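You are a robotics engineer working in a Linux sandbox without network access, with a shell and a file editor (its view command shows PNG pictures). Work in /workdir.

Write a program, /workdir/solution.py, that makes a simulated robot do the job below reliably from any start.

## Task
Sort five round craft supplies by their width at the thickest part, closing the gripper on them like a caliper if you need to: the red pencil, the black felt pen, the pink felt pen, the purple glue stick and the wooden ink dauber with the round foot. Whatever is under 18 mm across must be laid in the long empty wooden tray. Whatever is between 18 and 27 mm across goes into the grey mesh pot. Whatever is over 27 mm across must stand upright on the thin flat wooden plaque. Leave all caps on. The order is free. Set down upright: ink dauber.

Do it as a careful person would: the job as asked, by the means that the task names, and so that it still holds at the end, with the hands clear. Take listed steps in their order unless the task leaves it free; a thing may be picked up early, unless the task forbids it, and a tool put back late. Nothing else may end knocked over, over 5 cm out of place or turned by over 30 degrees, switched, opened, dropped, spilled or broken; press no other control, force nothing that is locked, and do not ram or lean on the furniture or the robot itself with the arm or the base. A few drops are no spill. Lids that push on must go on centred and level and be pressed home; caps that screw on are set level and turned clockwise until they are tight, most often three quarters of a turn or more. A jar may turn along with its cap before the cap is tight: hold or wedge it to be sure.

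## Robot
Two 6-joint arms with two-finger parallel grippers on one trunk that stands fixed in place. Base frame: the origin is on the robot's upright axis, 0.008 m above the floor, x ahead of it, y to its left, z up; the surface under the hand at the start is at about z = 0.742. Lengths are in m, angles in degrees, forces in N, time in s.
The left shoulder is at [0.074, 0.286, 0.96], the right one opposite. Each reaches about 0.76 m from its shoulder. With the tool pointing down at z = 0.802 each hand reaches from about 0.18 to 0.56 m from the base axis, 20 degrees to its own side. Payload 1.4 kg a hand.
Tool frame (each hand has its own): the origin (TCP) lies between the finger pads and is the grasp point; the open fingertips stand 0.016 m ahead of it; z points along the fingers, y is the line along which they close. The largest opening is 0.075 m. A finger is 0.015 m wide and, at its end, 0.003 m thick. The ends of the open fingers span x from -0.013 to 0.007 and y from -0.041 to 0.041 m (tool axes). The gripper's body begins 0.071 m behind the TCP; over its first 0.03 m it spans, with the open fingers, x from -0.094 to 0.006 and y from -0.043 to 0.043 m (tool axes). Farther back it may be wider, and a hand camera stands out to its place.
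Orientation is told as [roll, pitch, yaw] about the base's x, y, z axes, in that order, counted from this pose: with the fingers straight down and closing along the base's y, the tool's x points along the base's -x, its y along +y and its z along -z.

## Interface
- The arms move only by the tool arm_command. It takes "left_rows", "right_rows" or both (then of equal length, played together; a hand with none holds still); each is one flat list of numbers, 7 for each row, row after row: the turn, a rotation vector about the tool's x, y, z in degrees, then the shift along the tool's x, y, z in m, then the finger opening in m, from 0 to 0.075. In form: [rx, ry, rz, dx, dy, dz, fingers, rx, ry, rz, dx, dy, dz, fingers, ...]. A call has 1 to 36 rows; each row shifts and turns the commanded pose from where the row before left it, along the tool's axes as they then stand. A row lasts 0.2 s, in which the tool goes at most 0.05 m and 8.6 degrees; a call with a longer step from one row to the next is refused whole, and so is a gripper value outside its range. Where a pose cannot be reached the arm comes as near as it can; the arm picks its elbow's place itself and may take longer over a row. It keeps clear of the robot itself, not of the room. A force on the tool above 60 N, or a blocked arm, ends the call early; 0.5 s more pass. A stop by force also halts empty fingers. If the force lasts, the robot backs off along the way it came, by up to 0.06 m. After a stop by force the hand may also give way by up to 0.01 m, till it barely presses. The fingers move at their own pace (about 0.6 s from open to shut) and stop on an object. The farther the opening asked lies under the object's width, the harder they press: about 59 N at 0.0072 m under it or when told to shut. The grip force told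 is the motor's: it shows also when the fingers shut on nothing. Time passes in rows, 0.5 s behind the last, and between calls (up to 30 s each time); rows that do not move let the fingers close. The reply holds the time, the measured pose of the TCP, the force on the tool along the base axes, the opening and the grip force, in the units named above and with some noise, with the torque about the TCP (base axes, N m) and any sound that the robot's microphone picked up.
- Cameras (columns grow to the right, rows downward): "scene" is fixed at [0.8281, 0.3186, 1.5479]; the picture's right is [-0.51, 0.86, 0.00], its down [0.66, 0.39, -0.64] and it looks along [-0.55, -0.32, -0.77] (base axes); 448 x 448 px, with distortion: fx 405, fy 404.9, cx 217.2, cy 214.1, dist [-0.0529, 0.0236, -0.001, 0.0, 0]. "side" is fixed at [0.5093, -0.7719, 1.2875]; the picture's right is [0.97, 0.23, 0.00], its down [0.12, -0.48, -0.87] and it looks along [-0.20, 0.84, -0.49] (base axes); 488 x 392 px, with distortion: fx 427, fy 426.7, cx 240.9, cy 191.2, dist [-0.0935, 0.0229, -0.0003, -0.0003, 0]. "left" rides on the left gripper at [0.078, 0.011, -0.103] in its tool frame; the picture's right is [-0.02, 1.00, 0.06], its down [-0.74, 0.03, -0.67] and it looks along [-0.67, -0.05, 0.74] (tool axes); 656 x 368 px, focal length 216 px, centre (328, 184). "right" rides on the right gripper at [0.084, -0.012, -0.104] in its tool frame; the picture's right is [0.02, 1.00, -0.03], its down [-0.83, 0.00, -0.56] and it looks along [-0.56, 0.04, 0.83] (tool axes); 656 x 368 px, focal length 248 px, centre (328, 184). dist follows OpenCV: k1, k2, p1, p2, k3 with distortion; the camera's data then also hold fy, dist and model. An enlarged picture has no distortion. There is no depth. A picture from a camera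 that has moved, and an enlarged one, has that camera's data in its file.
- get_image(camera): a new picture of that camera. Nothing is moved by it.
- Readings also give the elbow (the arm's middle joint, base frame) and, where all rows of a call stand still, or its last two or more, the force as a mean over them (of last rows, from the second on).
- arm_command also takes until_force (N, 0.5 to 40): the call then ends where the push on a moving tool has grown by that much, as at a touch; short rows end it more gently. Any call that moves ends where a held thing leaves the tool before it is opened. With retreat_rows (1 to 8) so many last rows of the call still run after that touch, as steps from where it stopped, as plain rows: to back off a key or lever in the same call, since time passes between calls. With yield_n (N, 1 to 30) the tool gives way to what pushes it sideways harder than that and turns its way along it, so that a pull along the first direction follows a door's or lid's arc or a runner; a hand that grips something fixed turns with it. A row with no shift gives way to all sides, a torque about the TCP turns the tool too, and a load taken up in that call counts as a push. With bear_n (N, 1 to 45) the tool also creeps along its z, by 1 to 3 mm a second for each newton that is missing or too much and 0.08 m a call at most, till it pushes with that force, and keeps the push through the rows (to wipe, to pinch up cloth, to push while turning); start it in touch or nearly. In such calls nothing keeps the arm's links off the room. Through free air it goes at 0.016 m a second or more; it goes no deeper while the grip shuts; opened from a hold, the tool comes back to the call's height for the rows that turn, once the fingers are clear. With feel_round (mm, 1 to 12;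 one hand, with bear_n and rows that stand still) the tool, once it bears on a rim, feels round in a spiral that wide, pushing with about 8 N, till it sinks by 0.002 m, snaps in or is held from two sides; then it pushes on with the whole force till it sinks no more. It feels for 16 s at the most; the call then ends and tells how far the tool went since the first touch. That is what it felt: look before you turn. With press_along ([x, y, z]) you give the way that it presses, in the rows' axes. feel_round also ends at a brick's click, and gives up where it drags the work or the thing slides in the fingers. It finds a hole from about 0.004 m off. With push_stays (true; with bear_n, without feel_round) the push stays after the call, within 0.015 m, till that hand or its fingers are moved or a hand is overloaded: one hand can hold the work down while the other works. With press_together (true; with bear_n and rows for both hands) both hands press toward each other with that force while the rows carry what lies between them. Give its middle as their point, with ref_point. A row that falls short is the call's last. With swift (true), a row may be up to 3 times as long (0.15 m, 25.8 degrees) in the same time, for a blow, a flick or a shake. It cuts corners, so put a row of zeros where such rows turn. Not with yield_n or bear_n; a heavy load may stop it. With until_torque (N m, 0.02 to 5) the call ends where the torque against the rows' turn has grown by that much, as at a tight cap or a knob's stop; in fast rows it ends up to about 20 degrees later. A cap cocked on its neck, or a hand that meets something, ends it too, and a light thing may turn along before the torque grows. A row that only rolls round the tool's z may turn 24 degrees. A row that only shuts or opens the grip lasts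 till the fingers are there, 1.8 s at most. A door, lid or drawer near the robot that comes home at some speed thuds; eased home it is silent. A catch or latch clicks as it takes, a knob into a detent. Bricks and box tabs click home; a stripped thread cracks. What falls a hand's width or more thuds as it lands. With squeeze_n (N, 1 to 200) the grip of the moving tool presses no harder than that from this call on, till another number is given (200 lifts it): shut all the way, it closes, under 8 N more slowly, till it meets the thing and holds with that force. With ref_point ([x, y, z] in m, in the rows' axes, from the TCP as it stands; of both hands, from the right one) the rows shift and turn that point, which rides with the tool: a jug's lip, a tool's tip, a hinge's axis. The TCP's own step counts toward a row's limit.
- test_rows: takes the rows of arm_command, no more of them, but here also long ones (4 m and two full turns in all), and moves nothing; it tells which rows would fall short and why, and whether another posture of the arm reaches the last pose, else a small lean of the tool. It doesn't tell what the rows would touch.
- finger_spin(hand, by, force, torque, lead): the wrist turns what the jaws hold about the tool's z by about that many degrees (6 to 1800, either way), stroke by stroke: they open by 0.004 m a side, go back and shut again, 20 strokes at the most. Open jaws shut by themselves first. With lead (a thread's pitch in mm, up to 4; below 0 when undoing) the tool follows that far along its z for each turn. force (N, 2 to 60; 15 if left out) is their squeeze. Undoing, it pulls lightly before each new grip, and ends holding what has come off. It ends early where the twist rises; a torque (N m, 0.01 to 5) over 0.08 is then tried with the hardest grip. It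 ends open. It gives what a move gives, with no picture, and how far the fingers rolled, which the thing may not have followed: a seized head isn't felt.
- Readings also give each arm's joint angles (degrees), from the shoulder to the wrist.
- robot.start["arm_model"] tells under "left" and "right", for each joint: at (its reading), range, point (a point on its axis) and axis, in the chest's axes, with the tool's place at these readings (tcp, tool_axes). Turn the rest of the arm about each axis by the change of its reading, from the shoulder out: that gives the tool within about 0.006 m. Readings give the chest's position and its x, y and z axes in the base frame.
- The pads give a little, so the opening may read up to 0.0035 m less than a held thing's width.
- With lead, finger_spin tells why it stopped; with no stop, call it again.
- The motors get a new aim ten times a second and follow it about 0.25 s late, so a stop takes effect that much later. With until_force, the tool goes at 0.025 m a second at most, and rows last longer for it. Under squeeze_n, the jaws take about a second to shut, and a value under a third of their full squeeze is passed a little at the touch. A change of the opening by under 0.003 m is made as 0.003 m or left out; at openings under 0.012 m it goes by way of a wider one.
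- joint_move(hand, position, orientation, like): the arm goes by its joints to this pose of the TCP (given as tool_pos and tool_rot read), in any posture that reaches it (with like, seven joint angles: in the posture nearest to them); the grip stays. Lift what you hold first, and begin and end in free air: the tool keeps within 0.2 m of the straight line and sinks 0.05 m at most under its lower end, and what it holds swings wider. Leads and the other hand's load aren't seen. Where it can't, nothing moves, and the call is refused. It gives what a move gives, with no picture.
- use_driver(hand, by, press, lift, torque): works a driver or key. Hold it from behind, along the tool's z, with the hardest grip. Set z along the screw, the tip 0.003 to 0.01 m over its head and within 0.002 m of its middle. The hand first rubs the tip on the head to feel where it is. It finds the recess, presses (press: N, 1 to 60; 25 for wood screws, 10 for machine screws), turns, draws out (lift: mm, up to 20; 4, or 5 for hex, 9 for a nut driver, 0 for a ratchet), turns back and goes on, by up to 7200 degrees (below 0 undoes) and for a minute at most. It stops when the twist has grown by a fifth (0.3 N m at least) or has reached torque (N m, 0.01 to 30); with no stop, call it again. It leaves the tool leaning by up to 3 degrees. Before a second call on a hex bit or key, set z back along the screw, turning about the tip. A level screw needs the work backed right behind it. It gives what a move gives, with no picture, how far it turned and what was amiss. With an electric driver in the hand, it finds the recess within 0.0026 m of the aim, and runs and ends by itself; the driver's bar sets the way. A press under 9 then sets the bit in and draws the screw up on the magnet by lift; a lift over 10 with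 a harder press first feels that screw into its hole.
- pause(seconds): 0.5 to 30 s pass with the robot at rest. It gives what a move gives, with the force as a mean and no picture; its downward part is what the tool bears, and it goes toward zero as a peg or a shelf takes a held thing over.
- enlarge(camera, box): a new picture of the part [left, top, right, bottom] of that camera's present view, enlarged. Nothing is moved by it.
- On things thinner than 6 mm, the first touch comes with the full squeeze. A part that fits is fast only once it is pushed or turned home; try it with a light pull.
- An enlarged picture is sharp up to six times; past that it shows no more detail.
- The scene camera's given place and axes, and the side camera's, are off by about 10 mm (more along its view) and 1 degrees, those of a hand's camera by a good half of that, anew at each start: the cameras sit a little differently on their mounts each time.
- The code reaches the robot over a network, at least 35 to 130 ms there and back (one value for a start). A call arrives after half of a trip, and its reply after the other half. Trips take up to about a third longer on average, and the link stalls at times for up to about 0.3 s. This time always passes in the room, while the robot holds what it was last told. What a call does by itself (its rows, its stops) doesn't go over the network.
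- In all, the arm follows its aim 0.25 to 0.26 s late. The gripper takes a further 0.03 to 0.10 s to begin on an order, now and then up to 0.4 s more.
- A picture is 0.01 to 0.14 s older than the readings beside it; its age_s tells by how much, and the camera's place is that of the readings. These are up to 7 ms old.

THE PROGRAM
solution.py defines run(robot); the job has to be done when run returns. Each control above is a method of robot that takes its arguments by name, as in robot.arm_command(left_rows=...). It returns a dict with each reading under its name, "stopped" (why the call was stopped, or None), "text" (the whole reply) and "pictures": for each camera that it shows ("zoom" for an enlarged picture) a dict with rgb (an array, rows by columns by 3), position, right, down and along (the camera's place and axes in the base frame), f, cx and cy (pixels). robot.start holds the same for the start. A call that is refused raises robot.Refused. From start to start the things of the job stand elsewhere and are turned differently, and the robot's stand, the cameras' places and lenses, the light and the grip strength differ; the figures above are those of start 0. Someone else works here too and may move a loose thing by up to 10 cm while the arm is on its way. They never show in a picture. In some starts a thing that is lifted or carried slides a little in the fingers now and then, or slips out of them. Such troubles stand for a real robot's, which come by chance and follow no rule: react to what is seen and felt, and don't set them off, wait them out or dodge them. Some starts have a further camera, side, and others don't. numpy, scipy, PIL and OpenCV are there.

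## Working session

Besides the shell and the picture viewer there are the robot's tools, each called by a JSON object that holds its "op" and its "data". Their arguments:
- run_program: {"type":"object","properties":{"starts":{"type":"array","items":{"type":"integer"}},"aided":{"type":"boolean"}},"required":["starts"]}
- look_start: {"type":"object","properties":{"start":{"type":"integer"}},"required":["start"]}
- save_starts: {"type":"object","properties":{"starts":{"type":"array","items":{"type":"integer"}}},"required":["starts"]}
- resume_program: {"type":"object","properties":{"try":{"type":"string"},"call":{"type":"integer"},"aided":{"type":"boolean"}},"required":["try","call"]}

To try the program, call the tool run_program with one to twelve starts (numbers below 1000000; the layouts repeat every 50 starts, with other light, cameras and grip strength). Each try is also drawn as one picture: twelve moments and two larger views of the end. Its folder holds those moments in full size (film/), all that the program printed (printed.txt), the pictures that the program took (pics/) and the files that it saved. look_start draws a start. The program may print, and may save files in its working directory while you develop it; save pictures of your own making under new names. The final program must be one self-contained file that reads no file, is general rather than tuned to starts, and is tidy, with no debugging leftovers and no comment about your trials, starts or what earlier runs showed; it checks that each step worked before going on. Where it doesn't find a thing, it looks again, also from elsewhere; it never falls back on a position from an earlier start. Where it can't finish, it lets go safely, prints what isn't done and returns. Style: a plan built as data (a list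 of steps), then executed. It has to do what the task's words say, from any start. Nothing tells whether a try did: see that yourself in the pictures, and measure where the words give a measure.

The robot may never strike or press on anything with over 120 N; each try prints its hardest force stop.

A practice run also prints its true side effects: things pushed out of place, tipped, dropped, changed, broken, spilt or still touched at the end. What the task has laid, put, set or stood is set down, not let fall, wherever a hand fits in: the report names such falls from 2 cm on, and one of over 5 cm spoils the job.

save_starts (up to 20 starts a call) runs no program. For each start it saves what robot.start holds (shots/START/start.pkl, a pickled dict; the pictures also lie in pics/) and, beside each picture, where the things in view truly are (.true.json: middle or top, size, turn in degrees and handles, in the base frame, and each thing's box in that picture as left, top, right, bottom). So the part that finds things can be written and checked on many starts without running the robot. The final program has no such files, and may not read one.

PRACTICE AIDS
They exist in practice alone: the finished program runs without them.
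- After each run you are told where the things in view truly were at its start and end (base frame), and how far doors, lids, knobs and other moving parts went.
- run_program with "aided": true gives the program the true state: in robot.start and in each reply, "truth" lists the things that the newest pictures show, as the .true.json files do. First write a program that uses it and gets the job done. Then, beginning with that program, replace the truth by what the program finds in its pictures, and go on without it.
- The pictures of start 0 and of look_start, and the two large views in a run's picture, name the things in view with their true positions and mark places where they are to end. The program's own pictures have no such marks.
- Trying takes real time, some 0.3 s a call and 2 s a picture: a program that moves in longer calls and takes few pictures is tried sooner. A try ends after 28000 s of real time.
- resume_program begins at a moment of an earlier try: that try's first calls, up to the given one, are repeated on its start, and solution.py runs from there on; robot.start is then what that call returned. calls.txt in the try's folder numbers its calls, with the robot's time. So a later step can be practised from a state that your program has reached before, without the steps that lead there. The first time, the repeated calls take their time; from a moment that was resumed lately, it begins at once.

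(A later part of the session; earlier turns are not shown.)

```bash
cd /workdir; ls -la . src dev runs; wc -l src/*.py; cat src/a_head.py src/b_robot.py
```

```text
.:
total 44
drwxr-xr-x  8 agent agent 4096 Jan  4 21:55 .
drwxr-xr-x 22 root  root  4096 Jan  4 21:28 ..
drwxr-xr-x  2 agent agent 4096 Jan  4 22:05 dev
drwxr-xr-x  2 agent agent 4096 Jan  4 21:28 pics
drwxr-xr-x  9 agent agent 4096 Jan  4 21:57 runs
drwxr-xr-x 37 agent agent 4096 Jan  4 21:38 shots
-rw-r--r--  1 agent agent 9658 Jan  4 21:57 solution.py
drwxr-xr-x  2 agent agent 4096 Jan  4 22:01 src
drwxr-xr-x  3 agent agent 4096 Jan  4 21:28 start0

dev:
total 17372
drwxr-xr-x 2 agent agent    4096 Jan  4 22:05 .
drwxr-xr-x 8 agent agent    4096 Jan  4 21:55 ..
-rw-r--r-- 1 agent agent 1294027 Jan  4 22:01 a.png
-rw-r--r-- 1 agent agent 2884875 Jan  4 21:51 b.png
-rw-r--r-- 1 agent agent    1445 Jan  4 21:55 bar.py
-rw-r--r-- 1 agent agent    1511 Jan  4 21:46 base0.py
-rw-r--r-- 1 agent agent    1868 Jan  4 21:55 colstat.py
-rw-r--r-- 1 agent agent 2321427 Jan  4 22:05 err.pkl
-rw-r--r-- 1 agent agent    1995 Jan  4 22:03 err.py
-rw-r--r-- 1 agent agent     719 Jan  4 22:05 err2.py
-rw-r--r-- 1 agent agent    2829 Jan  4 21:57 explore2.py
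-rw-r--r-- 1 agent agent    2143 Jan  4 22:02 fingers.py
-rw-r--r-- 1 agent agent    2199 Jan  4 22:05 lib.py
-rw-r--r-- 1 agent agent     603 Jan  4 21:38 ls.py
-rw-r--r-- 1 agent agent 3593793 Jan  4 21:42 m2.png
-rw-r--r-- 1 agent agent 4242891 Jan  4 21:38 m_right.png
-rw-r--r-- 1 agent agent 3379241 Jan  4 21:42 m_scene.png
-rw-r--r-- 1 agent agent     543 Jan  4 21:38 mont.py
-rw-r--r-- 1 agent agent    1833 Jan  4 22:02 mounts.pkl
-rw-r--r-- 1 agent agent    2539 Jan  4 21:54 pnp0.py
-rw-r--r-- 1 agent agent     538 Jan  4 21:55 pnp1.py

runs:
total 36
drwxr-xr-x 9 agent agent 4096 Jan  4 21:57 .
drwxr-xr-x 8 agent agent 4096 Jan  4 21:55 ..
drwxr-xr-x 4 agent agent 4096 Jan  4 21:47 003_start0
drwxr-xr-x 4 agent agent 4096 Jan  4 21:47 003_start1
drwxr-xr-x 4 agent agent 4096 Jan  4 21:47 003_start5
drwxr-xr-x 4 agent agent 4096 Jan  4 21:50 004_start0
drwxr-xr-x 4 agent agent 4096 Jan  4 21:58 005_start1
drwxr-xr-x 4 agent agent 4096 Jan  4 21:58 005_start3
drwxr-xr-x 4 agent agent 4096 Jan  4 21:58 005_start34

src:
total 36
drwxr-xr-x 2 agent agent  4096 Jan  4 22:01 .
drwxr-xr-x 8 agent agent  4096 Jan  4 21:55 ..
-rw-r--r-- 1 agent agent  2147 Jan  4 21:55 a_head.py
-rw-r--r-- 1 agent agent  5403 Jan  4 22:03 b_robot.py
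-rw-r--r-- 1 agent agent  3174 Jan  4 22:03 c_things.py
-rw-r--r-- 1 agent agent 10306 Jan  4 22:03 d_vision.py
   76 src/a_head.py
  105 src/b_robot.py
   73 src/c_things.py
  199 src/d_vision.py
  453 total
"""Sort five round craft supplies by their width into a tray, a pot or onto a plaque.

The places of the things and the errors of the arms and cameras are kept in one
Kalman filter, which is fed with the outlines found in each picture.  The job is
a list of steps; each step looks, acts and checks what came of it.
"""
from dataclasses import dataclass, field
from itertools import product

import cv2
import numpy as np
from scipy.spatial.transform import Rotation

HANDS = ("left", "right")
UP = np.array([0.0, 0.0, 1.0])
FINGERS_DOWN = np.diag([-1.0, 1.0, -1.0])
DEG = np.pi / 180


class Trouble(Exception):
    """A step did not work out."""


# --------------------------------------------------------------------------- geometry

@dataclass
class Pose:
    p: np.ndarray
    R: np.ndarray

    def __matmul__(self, other):
        return Pose(self.p + self.R @ other.p, self.R @ other.R)

    def inverse(self):
        return Pose(-self.R.T @ self.p, self.R.T)

    def apply(self, points):
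        return points @ self.R.T + self.p

    def shifted(self, by):
        return Pose(self.p + by, self.R)

    def nudged(self, twist):
        """Shifted by twist[:3] and turned about its own origin by twist[3:]."""
        return Pose(self.p + twist[:3], turn(twist[3:]) @ self.R)

    def twist_to(self, other):
        return np.r_[other.p - self.p, rotvec(other.R @ self.R.T)]


def turn(vector):
    return cv2.Rodrigues(np.array(vector, float))[0]


def rotvec(matrix):
    return cv2.Rodrigues(np.ascontiguousarray(matrix))[0].ravel()


def unit(vectors):
    return vectors / (np.linalg.norm(vectors, axis=-1, keepdims=True) + 1e-12)


def ramp(value, zero, one):
    return np.clip((value - zero) / (one - zero), 0, 1)


def lathe(*profile, sides=24):
    """Points of a round body about z, from pairs of radius and height in mm."""
    angles = np.linspace(0, 2 * np.pi, sides, endpoint=False)
    return np.array([(r * np.cos(a), r * np.sin(a), z) for r, z in profile for a in angles]) / 1000


def block(xs, ys, zs):
    """Corners of a box, from its limits in mm."""
    return np.array(list(product(xs, ys, zs)), float) / 1000


# --------------------------------------------------------------------------- the robot's build

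TIP = 0.016
WIDE_OPEN = 0.075
SHOULDER_BAR = block((-110, 145), (-455, 455), (765, 835))
HAND_BODY = block((-94, 6), (-43, 43), (-101, -62))
BALL = unit(np.array([way for way in product((-1.0, 0.0, 1.0), repeat=3) if any(way)]))
# Cuts through a finger from its tip up, in mm: place along z, back edge along x, thickness.
FINGER_BOUNDS = ((16, -6.4, 2.5), (-9, -31, 7), (-26, -52, 13), (-40, -95, 18), (-62, -95, 21))
FINGER_OUTLINE = ((15.7, -6.4, 2.4), (-11, -26.3, 7.2), (-25.4, -34.8, 13))


def finger_parts(opening, cuts=FINGER_BOUNDS):
    """Convex pieces of both fingers in the tool frame."""
    inner, parts = opening * 500 + 0.4, []
    for side in (-1, 1):
        corners = [block((back, 6.4), (side * inner, side * (inner + thick)), (z,)) for z, back, thick in cuts]
        parts += [np.vstack(pair) for pair in zip(corners, corners[1:])]
    return parts


def capsule(start, end, radius):
    return np.vstack([centre + radius * BALL for centre in np.linspace(start, end, 4)])


def tool_axes(yaw, tilt=0.0):
    """Tool pointing down, camera behind it as seen along yaw, fingertips swung ahead by tilt."""
    return turn(UP * yaw) @ turn([0, -tilt, 0]) @ FINGERS_DOWN


class Linkage:
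    """Closed-form inverse kinematics of one arm, built from its description."""

    def __init__(self, model, chest):
        used = [i for i, axis in enumerate(model["axis"]) if np.any(axis)]
        points = np.array(model["point"])[used] + chest
        axes = np.array(model["axis"])[used]
        tool = Pose(np.array(model["tcp"]) + chest, np.array(model["tool_axes"]).T)
        knuckle = points[5] + axes[5] * ((points[4] - points[5]) @ axes[5])
        self.knuckle = tool.inverse().apply(knuckle)
        self.foot = np.r_[points[0, :2], points[1, 2]]
        chain = np.array([self.foot, *points[1:4], knuckle])
        self.lengths = np.linalg.norm(np.diff(chain, axis=0), axis=1)
        self.limits = np.radians(model["range"])[used]
        angles, _, own_axes = self.solve(tool)
        self.signs = np.sign(np.sum(axes * own_axes, axis=1))
        self.zero = np.radians(model["at"])[used] - self.signs * angles

    def solve(self, tool):
        """The six joints' angles, places and axes for a tool pose."""
        offset, upper, fore, wrist_link = self.lengths
        knuckle = tool.apply(self.knuckle)
        heading = np.arctan2(knuckle[1] - self.foot[1], knuckle[0] - self.foot[0])
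        out = np.array([np.cos(heading), np.sin(heading), 0])
        across = np.array([-out[1], out[0], 0])
        x, y, z = tool.R.T
        pitch = np.arctan2(z @ out, -z[2])
        hinge = np.cos(pitch) * out + np.sin(pitch) * UP
        shoulder = self.foot + offset * out
        wrist = knuckle - wrist_link * (np.sin(pitch) * out - np.cos(pitch) * UP)
        reach, rise = (wrist - shoulder) @ out, wrist[2] - shoulder[2]
        bend = np.arccos(min(1, max(-1, (reach**2 + rise**2 - upper**2 - fore**2) / (2 * upper * fore))))
        lift = np.arctan2(rise, reach) + np.arctan2(fore * np.sin(bend), upper + fore * np.cos(bend))
        elbow = shoulder + upper * (np.cos(lift) * out + np.sin(lift) * UP)
        angles = [heading, -lift, bend, lift - bend - pitch,
                  np.arcsin(min(1, max(-1, z @ across))), np.arctan2(hinge @ y, -hinge @ x)]
        return (np.array(angles), np.array([self.foot, shoulder, elbow, wrist, knuckle, knuckle]),
                np.array([UP, across, across, across, hinge, z]))

    def slack(self, tool):
        """How far the joint nearest to its end, or the elbow from straight, may still turn."""
        angles = self.solve(tool)[0]
        readings = self.zero + self.signs * angles
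        return min(*(readings - self.limits[:, 0]), *(self.limits[:, 1] - readings), angles[2] - 20 * DEG)

    def heading(self, point):
        return np.arctan2(point[1] - self.foot[1], point[0] - self.foot[0])

    def jacobian(self, tool):
        _, points, axes = self.solve(tool)
        return np.hstack([np.cross(axes, tool.p - points), axes]).T

    def links(self, tool):
        """Convex pieces that enclose the arm."""
        _, (_, shoulder, elbow, wrist, knuckle, _), axes = self.solve(tool)
        return [capsule(shoulder - 0.12 * UP, shoulder, 0.045), capsule(shoulder, elbow, 0.045),
                capsule(elbow + 0.04 * UP, wrist, 0.055), capsule(wrist, knuckle + 0.07 * axes[5], 0.038),
                capsule(knuckle, knuckle + 0.06 * axes[4], 0.04)]

    def between(self, start, end, step, turn_step):
        """Poses on the straight way to end; the wrist rolls round the side that is open to it."""
        ends = []
        for pose in (start, end):
            z = pose.R[:, 2]
            swing = unit(np.cross(-UP, z)) * np.arccos(np.clip(-z[2], -1, 1))
            x = turn(-swing) @ pose.R[:, 0]
            heading = self.heading(pose.p)
            yaw = (np.arctan2(-x[1], -x[0]) - heading + np.pi) % (2 * np.pi) - np.pi + heading
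            ends.append(np.r_[pose.p, turn(-UP * yaw) @ swing, yaw])
        change = ends[1] - ends[0]
        count = int(np.ceil(max(np.linalg.norm(change[:3]) / step, np.linalg.norm(change[3:]) / turn_step, 1)))
        return [Pose(at[:3], turn(UP * at[6]) @ turn(at[3:6]) @ FINGERS_DOWN)
                for at in np.linspace(ends[0], ends[1], count + 1)[1:]]
```

```bash
cd /workdir; cat src/c_things.py src/d_vision.py; cat dev/lib.py
```

```text
# --------------------------------------------------------------------------- the things

@dataclass(frozen=True)
class Kind:
    """What a thing looks like.  Its own z runs from its foot along its axis."""
    colour: str
    parts: list             # convex pieces that show the colour
    width: float
    length: float
    spread: tuple           # by what share width and length may differ from these
    postures: tuple         # the usual one first
    turns: float = 2 * np.pi  # the turn after which it looks the same, where it is not round


def tag_outline():
    corners = [(-50, 28), (38, 28), (50, 16)]
    return np.vstack([block((x,), (-y, y), (0, 4)) for x, y in corners])


PENCIL, BLACK_PEN, PINK_PEN = "red pencil", "black felt pen", "pink felt pen"
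GLUE, DAUBER = "glue stick", "ink dauber"
TRAY, POT, PLAQUE = "tray", "pot", "plaque"
STANDING, LYING = "standing", "lying"
FELT_PEN = [lathe((6.2, 0), (6.2, 133), sides=16)]
KINDS = {
    TRAY: Kind("wood", [block((-100, 100), (-62.5, 62.5), (0, 12))], 0.125, 0.012,
               (0.005, 0.01), (STANDING,), np.pi),
    PINK_PEN: Kind("pink", FELT_PEN, 0.0124, 0.133, (0.03, 0.005), (LYING,), np.pi),
    PENCIL: Kind("red", [lathe((3.9, 0), (3.9, 159), sides=12)], 0.0075, 0.175, (0.03, 0.01), (LYING,)),
    BLACK_PEN: Kind("black", FELT_PEN, 0.0124, 0.133, (0.03, 0.005), (LYING,), np.pi),
    GLUE: Kind("purple", [lathe((12, 13.5), (12, 86.5), (11, 87.5))], 0.024, 0.0875,
               (0.05, 0.05), (STANDING, LYING)),
    PLAQUE: Kind("wood", [tag_outline()], 0.056, 0.004, (0.007, 0.01), (STANDING,)),
    DAUBER: Kind("dark wood", [lathe((15.6, 9.6), (15.6, 15.6), (7.5, 21.5)), lathe((7.5, 21.5), (7.2, 36)),
                               lathe((7.2, 36), (11, 48), (12, 58), (8, 65))], 0.0312, 0.065,
                 (0.08, 0.02), (STANDING, LYING)),
    POT: Kind("grey", [lathe((39.5, 0), (39.5, 7)), lathe((38, 7), (38, 94)), lathe((40, 94), (40, 98))],
              0.08, 0.099, (0.05, 0.05), (STANDING,)),
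}
FLAT = (TRAY, PLAQUE)
FLOOR_HEIGHT = {TRAY: 0.003, POT: 0.004, PLAQUE: 0.004}


@dataclass
class Shape:
    """Convex pieces, stretched and put in a place."""
    parts: list
    pose: Pose
    stretch: np.ndarray = field(default_factory=lambda: np.ones(3))

    def place(self, points):
        return self.pose.apply(points * self.stretch)

    def varied(self, change, about):
        """Moved by the twist change[:6] round the point about, stretched by change[6:]."""
        R = turn(change[3:6])
        pose = Pose(about + change[:3] + R @ (self.pose.p - about), R @ self.pose.R)
        return Shape(self.parts, pose, self.stretch * np.exp(change[[6, 6, 7]]))

    @property
    def middle(self):
        points = np.vstack(self.parts)
        return self.place((points.min(axis=0) + points.max(axis=0)) / 2)


def resting_pose(kind, posture, spot, yaw, stretch):
    """The pose of a thing whose middle is over the spot that it rests on."""
    if posture == STANDING:
        return Pose(spot, turn(UP * yaw))
    R = turn(UP * yaw) @ turn([0, np.pi / 2, 0])
    return Pose(spot + UP * kind.width * stretch[0] / 2 - R[:, 2] * kind.length * stretch[2] / 2, R)


# --------------------------------------------------------------------------- pictures

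# Hue limits in degrees and least chroma, in the plane of log(R/G) and log(B/G) against the table's grey.
HUES = {"red": (-22, 14, 0.33), "pink": (15, 46, 0.36), "purple": (52, 92, 0.2), "wood": (-88, -28, 0.14)}


def sample(image, pixels):
    """Values of an image at a two-dimensional array of pixel places."""
    return cv2.remap(image, pixels.astype(np.float32), None, cv2.INTER_LINEAR, borderMode=cv2.BORDER_REPLICATE)


@dataclass
class Edges:
    """Points of a shape, and where the picture shows its outline to pass them."""
    points: np.ndarray
    pixels: np.ndarray
    normals: np.ndarray

    def __getitem__(self, which):
        return Edges(self.points[which], self.pixels[which], self.normals[which])

    def __len__(self):
        return len(self.points)


@dataclass
class Match:
    shape: Shape
    edges: Edges
    quality: float          # how well the visible outline and the colour agree, 0 to 1
    shown: float            # the share of the outline that is in view


class View:
    """A picture without distortion, its colour masks and its camera."""

    def __init__(self, picture, table):
        self.f = picture["f"]
        self.centre = np.array([picture["cx"], picture["cy"]]) - 0.5
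        rgb = np.ascontiguousarray(picture["rgb"])
        if "dist" in picture:
            def lens(fy):
                return np.array([[self.f, 0, self.centre[0]], [0, fy, self.centre[1]], [0, 0, 1]])
            rgb = cv2.undistort(rgb, lens(picture["fy"]), np.array(picture["dist"], float), None, lens(self.f))
        axes = np.array([picture["right"], picture["down"], picture["along"]]).T
        self.told = Pose(np.array(picture["position"], float), Rotation.from_matrix(axes).as_matrix())
        self.pose = self.told
        self.size = np.array(rgb.shape[1::-1])
        self.rgb = cv2.GaussianBlur(rgb.astype(np.float32), (0, 0), 0.6) + 8
        self.rgb /= self.table_colour(table)
        self.masks = self.colour_masks()

    def project(self, points, pose=None):
        pose = pose or self.pose
        local = (points - pose.p) @ pose.R
        depth = local[..., 2]
        return local[..., :2] / np.maximum(depth, 1e-3)[..., None] * self.f + self.centre, depth

    def inside(self, pixels, margin=0):
        return np.all((pixels >= margin) & (pixels <= self.size - 1 - margin), axis=-1)

    def table_colour(self, table):
        spots = np.mgrid[0.24:0.7:0.005, -0.34:0.45:0.005, 0:1].reshape(3, -1).T + UP * table
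        pixels = self.project(spots)[0]
        pixels = pixels[self.inside(pixels)].astype(int)
        colours = self.rgb[pixels[:, 1], pixels[:, 0]] if len(pixels) > 100 else self.rgb.reshape(-1, 3)
        palest = colours.min(axis=1)
        low, high = np.percentile(palest, [60, 95])
        return np.median(colours[(palest >= low) & (palest <= high)], axis=0)

    def colour_masks(self):
        logs = np.log(self.rgb)
        red, blue = logs[..., 0] - logs[..., 1], logs[..., 2] - logs[..., 1]
        hue, chroma, light = np.degrees(np.arctan2(blue, red)), np.hypot(red, blue), logs.mean(axis=2)
        masks = {name: ramp(hue, low - 5, low + 5) * ramp(hue, high + 5, high - 5)
                 * ramp(chroma, 0.7 * least, 1.3 * least) for name, (low, high, least) in HUES.items()}
        masks["dark wood"] = masks["wood"] * ramp(chroma - 0.4 * light, 0.2, 0.65)
        masks["black"] = ramp(light, -0.6, -0.95) * ramp(chroma, 0.26, 0.14)
        masks["grey"] = ramp(light, -0.1, -0.6) * ramp(chroma, 0.2, 0.12)
        return {name: mask.astype(np.float32) for name, mask in masks.items()}

    def paint(self, image, shape, value, grow=0):
        for part in shape.parts:
            pixels, depth = self.project(shape.place(part))
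            pixels = pixels[depth > 0.015]
            if len(pixels) > 2:
                hull = cv2.convexHull(np.round(pixels).astype(np.int32))
                cv2.fillConvexPoly(image, hull, value)
                if grow:
                    cv2.polylines(image, [hull], True, value, 2 * grow)

    def outline(self, shape, spacing=2.5):
        """Evenly spread points on a shape's silhouette, with their outward normals."""
        hulls, found = [], []
        for part in shape.parts:
            pixels, depth = self.project(shape.place(part))
            if depth.min() < 0.015:
                continue
            ring = cv2.convexHull(pixels.astype(np.float32), returnPoints=False)[:, 0]
            after = np.roll(ring, -1)
            sides = pixels[after] - pixels[ring]
            normals = unit(np.c_[sides[:, 1], -sides[:, 0]])
            way = np.r_[0, np.cumsum(np.linalg.norm(sides, axis=1))]
            count = int(np.clip(way[-1] / spacing, 12, 400 / spacing))
            at = np.interp((np.arange(count) + 0.5) * way[-1] / count, way, np.arange(len(way)))
            side, share = at.astype(int), (at % 1)[:, None]
            hulls.append((normals, np.sum(normals * pixels[ring], axis=1)))
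            found.append((part[ring[side]] * (1 - share) + part[after[side]] * share, normals[side]))
        if not found:
            return Edges(np.zeros((0, 3)), np.zeros((0, 2)), np.zeros((0, 2)))
        points, normals = (np.vstack(column) for column in zip(*found))
        edges = Edges(points, self.project(shape.place(points))[0], normals)
        for normals, reach in hulls if len(hulls) > 1 else []:
            edges = edges[np.any((edges.pixels + 1.5 * edges.normals) @ normals.T > reach + 0.5, axis=1)]
        return edges

    def lookup(self, image, pixels, beyond):
        columns, rows = np.moveaxis(np.clip(np.round(pixels), 0, self.size - 1).astype(int), -1, 0)
        return np.where(self.inside(pixels), image[rows, columns], beyond)


class Finder:
    """Looks for shapes of one colour in a view, leaving out what is hidden."""

    def __init__(self, view, colour, hidden):
        self.view, self.mask, self.hidden = view, view.masks[colour], hidden

    def visible(self, edges):
        clear = [self.view.lookup(self.hidden, edges.pixels + step * edges.normals, 1) == 0 for step in (-2, 0, 3)]
        return edges[np.all(clear, axis=0)]

    def scores(self, shape, shifts, slop):
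        """For each shift of the shape: how much of its colour lies inside it, and how little outside."""
        view = self.view
        edges = view.outline(shape, spacing=7)
        if not len(edges):
            return np.zeros(len(shifts))
        rim = shape.place(edges.points)
        outward = edges.normals @ view.pose.R[:, :2].T
        pixel = view.project(rim)[1][:, None] / view.f
        thinnest = min(np.sort(np.ptp(part, axis=0))[1] for part in shape.parts)
        probes = np.array([rim - outward * min(slop + 0.002, 0.4 * thinnest), rim + outward * (slop + 2 * pixel)])
        pixels = view.project(probes + shifts[:, None, None])[0]
        values = view.lookup(self.mask, pixels, 0)
        seen = np.all(view.lookup(self.hidden, pixels, 1) == 0, axis=1)
        contrast = (values[:, 0] - values[:, 1]) * seen
        return contrast.sum(axis=1) / (0.75 * seen.sum(axis=1) + 0.25 * len(edges))

    def trace(self, edges, reach):
        """Moves outline points along their normals to where the colour ends."""
        steps = np.arange(-reach - 3, reach + 3.25, 0.5)
        pixels = edges.pixels[:, None] + steps[:, None] * edges.normals[:, None]
        mask, rgb = sample(self.mask, pixels), sample(self.view.rgb, pixels)
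        drop = cv2.filter2D(mask, -1, np.array([[1, 1, 1, 0, 0, 0, -1, -1, -1]]) / 3)
        sharp = np.linalg.norm(np.gradient(rgb, axis=1), axis=2)
        merit = np.maximum(drop, 0) * np.sqrt(sharp) * (1 - 0.4 * np.abs(steps) / reach) * (np.abs(steps) <= reach)
        rows, rough = np.arange(len(edges)), merit.argmax(axis=1)
        peak = np.clip((sharp * (np.abs(steps - steps[rough, None]) <= 1.5)).argmax(axis=1), 1, len(steps) - 2)
        before, top, after = (sharp[rows, peak + k] for k in (-1, 0, 1))
        fine = np.clip(0.25 * (after - before) / np.maximum(2 * top - before - after, 1e-6), -0.5, 0.5)
        moved = edges.pixels + (steps[peak] + fine)[:, None] * edges.normals
        return Edges(edges.points, moved, edges.normals)[(drop[rows, rough] > 0.15) & (top > 0.012)]

    def misses(self, shape, edges):
        return np.sum((self.view.project(shape.place(edges.points))[0] - edges.pixels) * edges.normals, axis=1)

    def fit(self, shape, freedom, reaches=(6, 4, 3, 2.5)):
        """Snaps a shape to the picture; freedom's columns are its likely changes."""
        start, about = shape, shape.middle
        amounts = np.zeros(freedom.shape[1])
        grain = max(1.0, 0.001 * self.view.f / np.linalg.norm(about - self.view.pose.p))
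        for reach in reaches:
            outline = self.view.outline(shape)
            shown = self.visible(outline)
            edges = self.trace(shown, reach * grain) if len(shown) else shown
            if len(edges) < 8:
                return Match(shape, edges, 0.0, len(shown) / max(len(outline), 1))
            misses = self.misses(shape, edges)
            slopes = np.array([self.misses(start.varied(freedom @ (amounts + 0.01 * way), about), edges) - misses
                               for way in np.eye(len(amounts))]).T / 0.01
            step = np.zeros_like(amounts)
            for scale in (reach / 2, reach / 4, reach / 4):
                weights = 1 / (1 + ((misses + slopes @ step) / (scale * grain))**2) * min(1, 30 / len(edges))
                weighted = slopes.T * weights / (0.5 * grain)**2
                step = -np.linalg.solve(weighted @ slopes + np.eye(len(step)), weighted @ misses + amounts)
            amounts += step
            shape = start.varied(freedom @ amounts, about)
        edges = edges[np.abs(self.misses(shape, edges)) < 1.3 * grain]
        return Match(shape, edges, len(edges) / len(shown) * min(1, self.fill(shape) / 0.6),
                     len(shown) / len(outline))

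    def fill(self, shape):
        """The share of a shape's visible area that has its colour."""
        area = np.zeros_like(self.hidden)
        self.view.paint(area, shape, 1)
        values = self.mask[(area > 0) & (self.hidden == 0)]
        return values.mean() if len(values) else 0.0

import glob,pickle,json,sys
for f in sorted(glob.glob('/workdir/src/*.py')): exec(compile(open(f).read(),f,'exec'))
np.set_printoptions(suppress=True,precision=1,linewidth=200)
TN={'pencil tray':TRAY,'wooden plaque':PLAQUE,'pen pot':POT,PENCIL:PENCIL,PINK_PEN:PINK_PEN,BLACK_PEN:BLACK_PEN,GLUE:GLUE,DAUBER:DAUBER}
def truth_list(s):
    return [t for f in glob.glob(f'/workdir/shots/{s}/pics/*.true.json') for t in json.load(open(f))['things']]
def true_shapes(L):
    T={t['name']:t for t in L if 'centre' in t and 'size' in t}; tops={t['name']:t for t in L if 'top' in t}
    z=np.mean([T[PENCIL]['foot_top_z'][0],T['pencil tray']['centre'][2]-.006,T[DAUBER]['centre'][2]-.0325,T[PINK_PEN]['centre'][2]-.0062,T[PINK_PEN]['foot_top_z'][1]-.0124,T[PENCIL]['centre'][2]-.0036,T[PENCIL]['foot_top_z'][1]-.0072])
    S={}
    for n,k in TN.items():
        if n not in T:
            t=tops[n];S[k]=Shape(KINDS[k].parts,Pose(np.r_[t['top'][:2],z],np.eye(3)),np.array([(t['size'][0]/.052*.075)/.08]*2+[1]));continue
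        t=T[n];K=KINDS[k];spot=np.r_[t['centre'][:2],z];yaw=t['yaw']*DEG;st=np.ones(3)
        if 'felt' in n: yaw-=np.pi/2;spot=spot+.0031*np.array([np.cos(yaw),np.sin(yaw),0])
        if k==PLAQUE: yaw+=np.pi
        if k==GLUE: st[:]=t['size'][2]/.0787
        if k==POT: st=np.array(t['size'])/[.08,.08,.099]
        S[k]=Shape(K.parts,resting_pose(K,K.postures[0],spot,yaw,st),st)
    return z,S
def draw(view,items,sc=2):
    im=np.clip(view.rgb*200,0,255).astype('u1')[:,:,::-1];im=cv2.resize(im,None,fx=sc,fy=sc,interpolation=cv2.INTER_CUBIC)
    for px,col in items:
        for u in (px+.5)*sc-.5:
            if abs(u).max()<1e4: cv2.circle(im,(int(round(u[0])),int(round(u[1]))),0 if sc<3 else 1,col,-1)
    return im
def mont(ims,nc,name,sc=1):
    H=max(i.shape[0] for i in ims);W=max(i.shape[1] for i in ims)
    M=np.zeros((H*((len(ims)+nc-1)//nc),W*nc,3),np.uint8)
    for k,i in enumerate(ims): M[k//nc*H:k//nc*H+i.shape[0],k%nc*W:k%nc*W+i.shape[1]]=i
    cv2.imwrite(name,cv2.resize(M,None,fx=sc,fy=sc,interpolation=cv2.INTER_AREA))
def rd(r,h): return Pose(np.array(r[h+'_tool_pos']),Rotation.from_euler('xyz',r[h+'_tool_rot'],degrees=True).as_matrix()@FINGERS_DOWN)
```

```bash
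cd /workdir; cat dev/err.py dev/err2.py dev/explore2.py
```

```text
exec(open('/workdir/dev/lib.py').read())
from scipy.optimize import least_squares
off=pickle.load(open('dev/mounts.pkl','rb'))
OUT={}
for s in (1,3,34):
  log=pickle.load(open(f'runs/005_start{s}/log.pkl','rb'));st=log[0];z,S=true_shapes(truth_list(s))
  for hi,h in enumerate(HANDS):
    K=Linkage(st['arm_model'][h],np.array(st['chest position']));v=View(st['pictures'][h],z);mount=rd(st,h).inverse()@v.told
    tm=Pose(mount.p-off[2*s+hi]/1000+[0,0,.0006],mount.R);D=[]
    for l in log:
        if h not in l['pictures']: continue
        v=View(l['pictures'][h],z);read=v.told@mount.inverse();tw=np.zeros(6)
        for ps in range(3):
            tool=read.nudged(tw);v.pose=tool@tm
            H=np.zeros(v.rgb.shape[:2],'u1');v.paint(H,Shape(finger_parts(l[h+'_grip_width'])+[HAND_BODY],tool),1,3);M={}
            for n,sh in S.items():
                F=Finder(v,KINDS[n].colour,H);s2=sh
                if ps==0:
                    g=np.mgrid[-.04:.041:.003,-.04:.041:.003,0:1].reshape(3,-1).T;s2=Shape(sh.parts,sh.pose.shifted(g[F.scores(sh,g,.003).argmax()]),sh.stretch)
                fr=np.diag([.01,.01,.01,.06,.06,.1,.005,.005]) if ps==0 else np.diag([.003,.003,.001,.01,.01,.02,.005,.005])
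                m=F.fit(s2,fr)
                if m.quality>.55 and m.shown>.3: M[n]=m
            def res(tw):
                v.pose=read.nudged(tw)@tm
                return np.concatenate([F.misses(S[n],m.edges)*np.sqrt(min(1,30/len(m.edges))) for n,m in M.items()]+[tw/[.03,.03,.03,.2,.2,.2]])
            r=least_squares(res,tw,loss='soft_l1');tw=r.x
        C=np.linalg.inv(r.jac.T@r.jac)
        D.append((read,tw,C,{n:m.edges for n,m in M.items()},l[h+'_force'],l[h+'_torque']))
        if s==1: print(h,np.degrees(K.solve(read)[0]).round(),tw[:3]*1000,np.degrees(tw[3:]),np.sqrt(np.diag(C))[:3].max().round(4),np.median(abs(r.fun)).round(2),' '.join(f'{n[:3]}{m.quality*100:.0f}' for n,m in M.items()))
    OUT[s,h]=(D,mount,tm,v.f)
pickle.dump(OUT,open('dev/err.pkl','wb'))
exec(open('/workdir/dev/lib.py').read())
OUT=pickle.load(open('dev/err.pkl','rb'))
for (s,h),(D,mount,tm,f) in OUT.items():
    st=pickle.load(open(f'shots/{s}/start.pkl','rb'));K=Linkage(st['arm_model'][h],np.array(st['chest position']))
    if h=='left' or s==3: continue
    for read,tw,C,M,F,T in D:
        J=K.jacobian(read);Ji=np.linalg.inv(J);a,P,ax=K.solve(read)
        com=[(P[1]+P[2])/2,(P[2]+P[3])/2,P[4],read.apply(np.array([-.04,0,-.1]))];ms=[1.2,.9,.7,.7];fr=[1,2,3,5]
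        tau=[sum(np.cross(c-P[i],-UP*9.8*m)@ax[i] for c,m,k in zip(com,ms,fr) if k>=i) for i in range(6)]
        print(s,h[0],np.degrees(a).round(),np.degrees(Ji@tw),'tau',np.array(tau)[1:5],'fr',np.sign(J.T@np.r_[F,T]).astype(int))
import pickle,sys
def read_pose(r,h): return Pose(np.array(r[h+'_tool_pos']),Rotation.from_euler('xyz',r[h+'_tool_rot'],degrees=True).as_matrix()@FINGERS_DOWN)
class A:
    def __init__(s,robot,h):
        s.robot=robot;s.h=h;s.k=Linkage(robot.start['arm_model'][h],np.array(robot.start['chest position']));s.cmd=read_pose(robot.start,h);s.g=.075
    def rows(s,poses):
        rows=[];c=s.cmd
        for p in poses:
            d=c.inverse()@p;rows+=[*np.degrees(rotvec(d.R)),*d.p,s.g];c=p
        return [float(x) for x in rows]
    def go(s,goal,step=.03,rest=2,**kw):
        P=s.k.between(s.cmd,goal,step,7*DEG)+[goal]*rest
        for i in range(0,len(P),36):
            r=s.robot.arm_command(**{s.h+'_rows':s.rows(P[i:i+36])},**kw);s.cmd=P[i:i+36][-1]
        e=goal.twist_to(read_pose(r,s.h))
        print(s.h,r['time_s'],goal.p.round(4),(e[:3]*1000).round(1),np.degrees(e[3:]).round(1),r[s.h+'_force'],r.get(s.h+'_mean force'),(np.delete(r[s.h+'_joint angles'],2)-np.degrees(s.k.zero+s.k.signs*s.k.solve(read_pose(r,s.h))[0])).round(1),r['stopped'],[l for l in r['text'].split('\n') if 'short' in l])
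        return r
def run(robot):
    sys.stdout=open('out.txt','w')
    log=[dict(robot.start)]
    arms={h:A(robot,h) for h in HANDS}
    home={h:Pose(np.array([.26,s*.42,1.0]),tool_axes(s*.3)) for h,s in zip(HANDS,(1,-1))}
    for h,a in arms.items():
        if a.cmd.p[2]<.95: a.go(a.cmd.shifted([-.02,0,.07]))
        r=a.go(home[h])
    def pic(cam,r,box=None):
        p=robot.enlarge(camera=cam,box=box) if box else robot.get_image(camera=cam)
        log.append({**r,'pictures':{cam:list(p['pictures'].values())[0]},'truth':p['truth']})
    pic('scene',r)
    rng=np.random.default_rng(int(robot.start['pictures']['scene']['f']*10))
    for h,a in arms.items():
        s=1 if h=='left' else -1
        n=0
        while n<(18 if h=='right' else 8):
            p=np.array([rng.uniform(.26,.52),s*rng.uniform(-.1,.28),rng.uniform(.905,.97)])
            g=Pose(p,tool_axes(a.k.heading(p)+rng.uniform(-1.7,1.7),rng.choice([0,0,-.25,.4])))
            if min(a.k.slack(q) for q in a.k.between(a.cmd,g,.03,.1))<3*DEG or g.apply(np.array([.1,0,-.1]))[0]<.2: continue
            n+=1;a.g=rng.choice([.075,.04,.02]);r=a.go(g,rest=3);pic(h,r)
            if n%4==0: r=a.go(g.shifted(rng.normal(0,.01,3)*[1,1,.3]));pic(h,r)
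        a.go(home[h])
    pickle.dump(log,open('log.pkl','wb'))
    a=arms['right']
    for tilt in (0,-15):
      for y in (-.3,0):
        for z in (.755,.78,.82):
          for x in (.28,.26,.24,.22,.2,.18):
            g=Pose(np.array([x,y,z]),tool_axes(0,tilt*DEG))
            r=robot.test_rows(right_rows=a.rows([Pose(np.array([.3,y,.9]),g.R),Pose(np.array([.3,y,z]),g.R),g]))
            print(tilt,g.p,round(a.k.slack(g)/DEG),r['text'][:150],[k for k in r])
    sys.stdout.flush()
```

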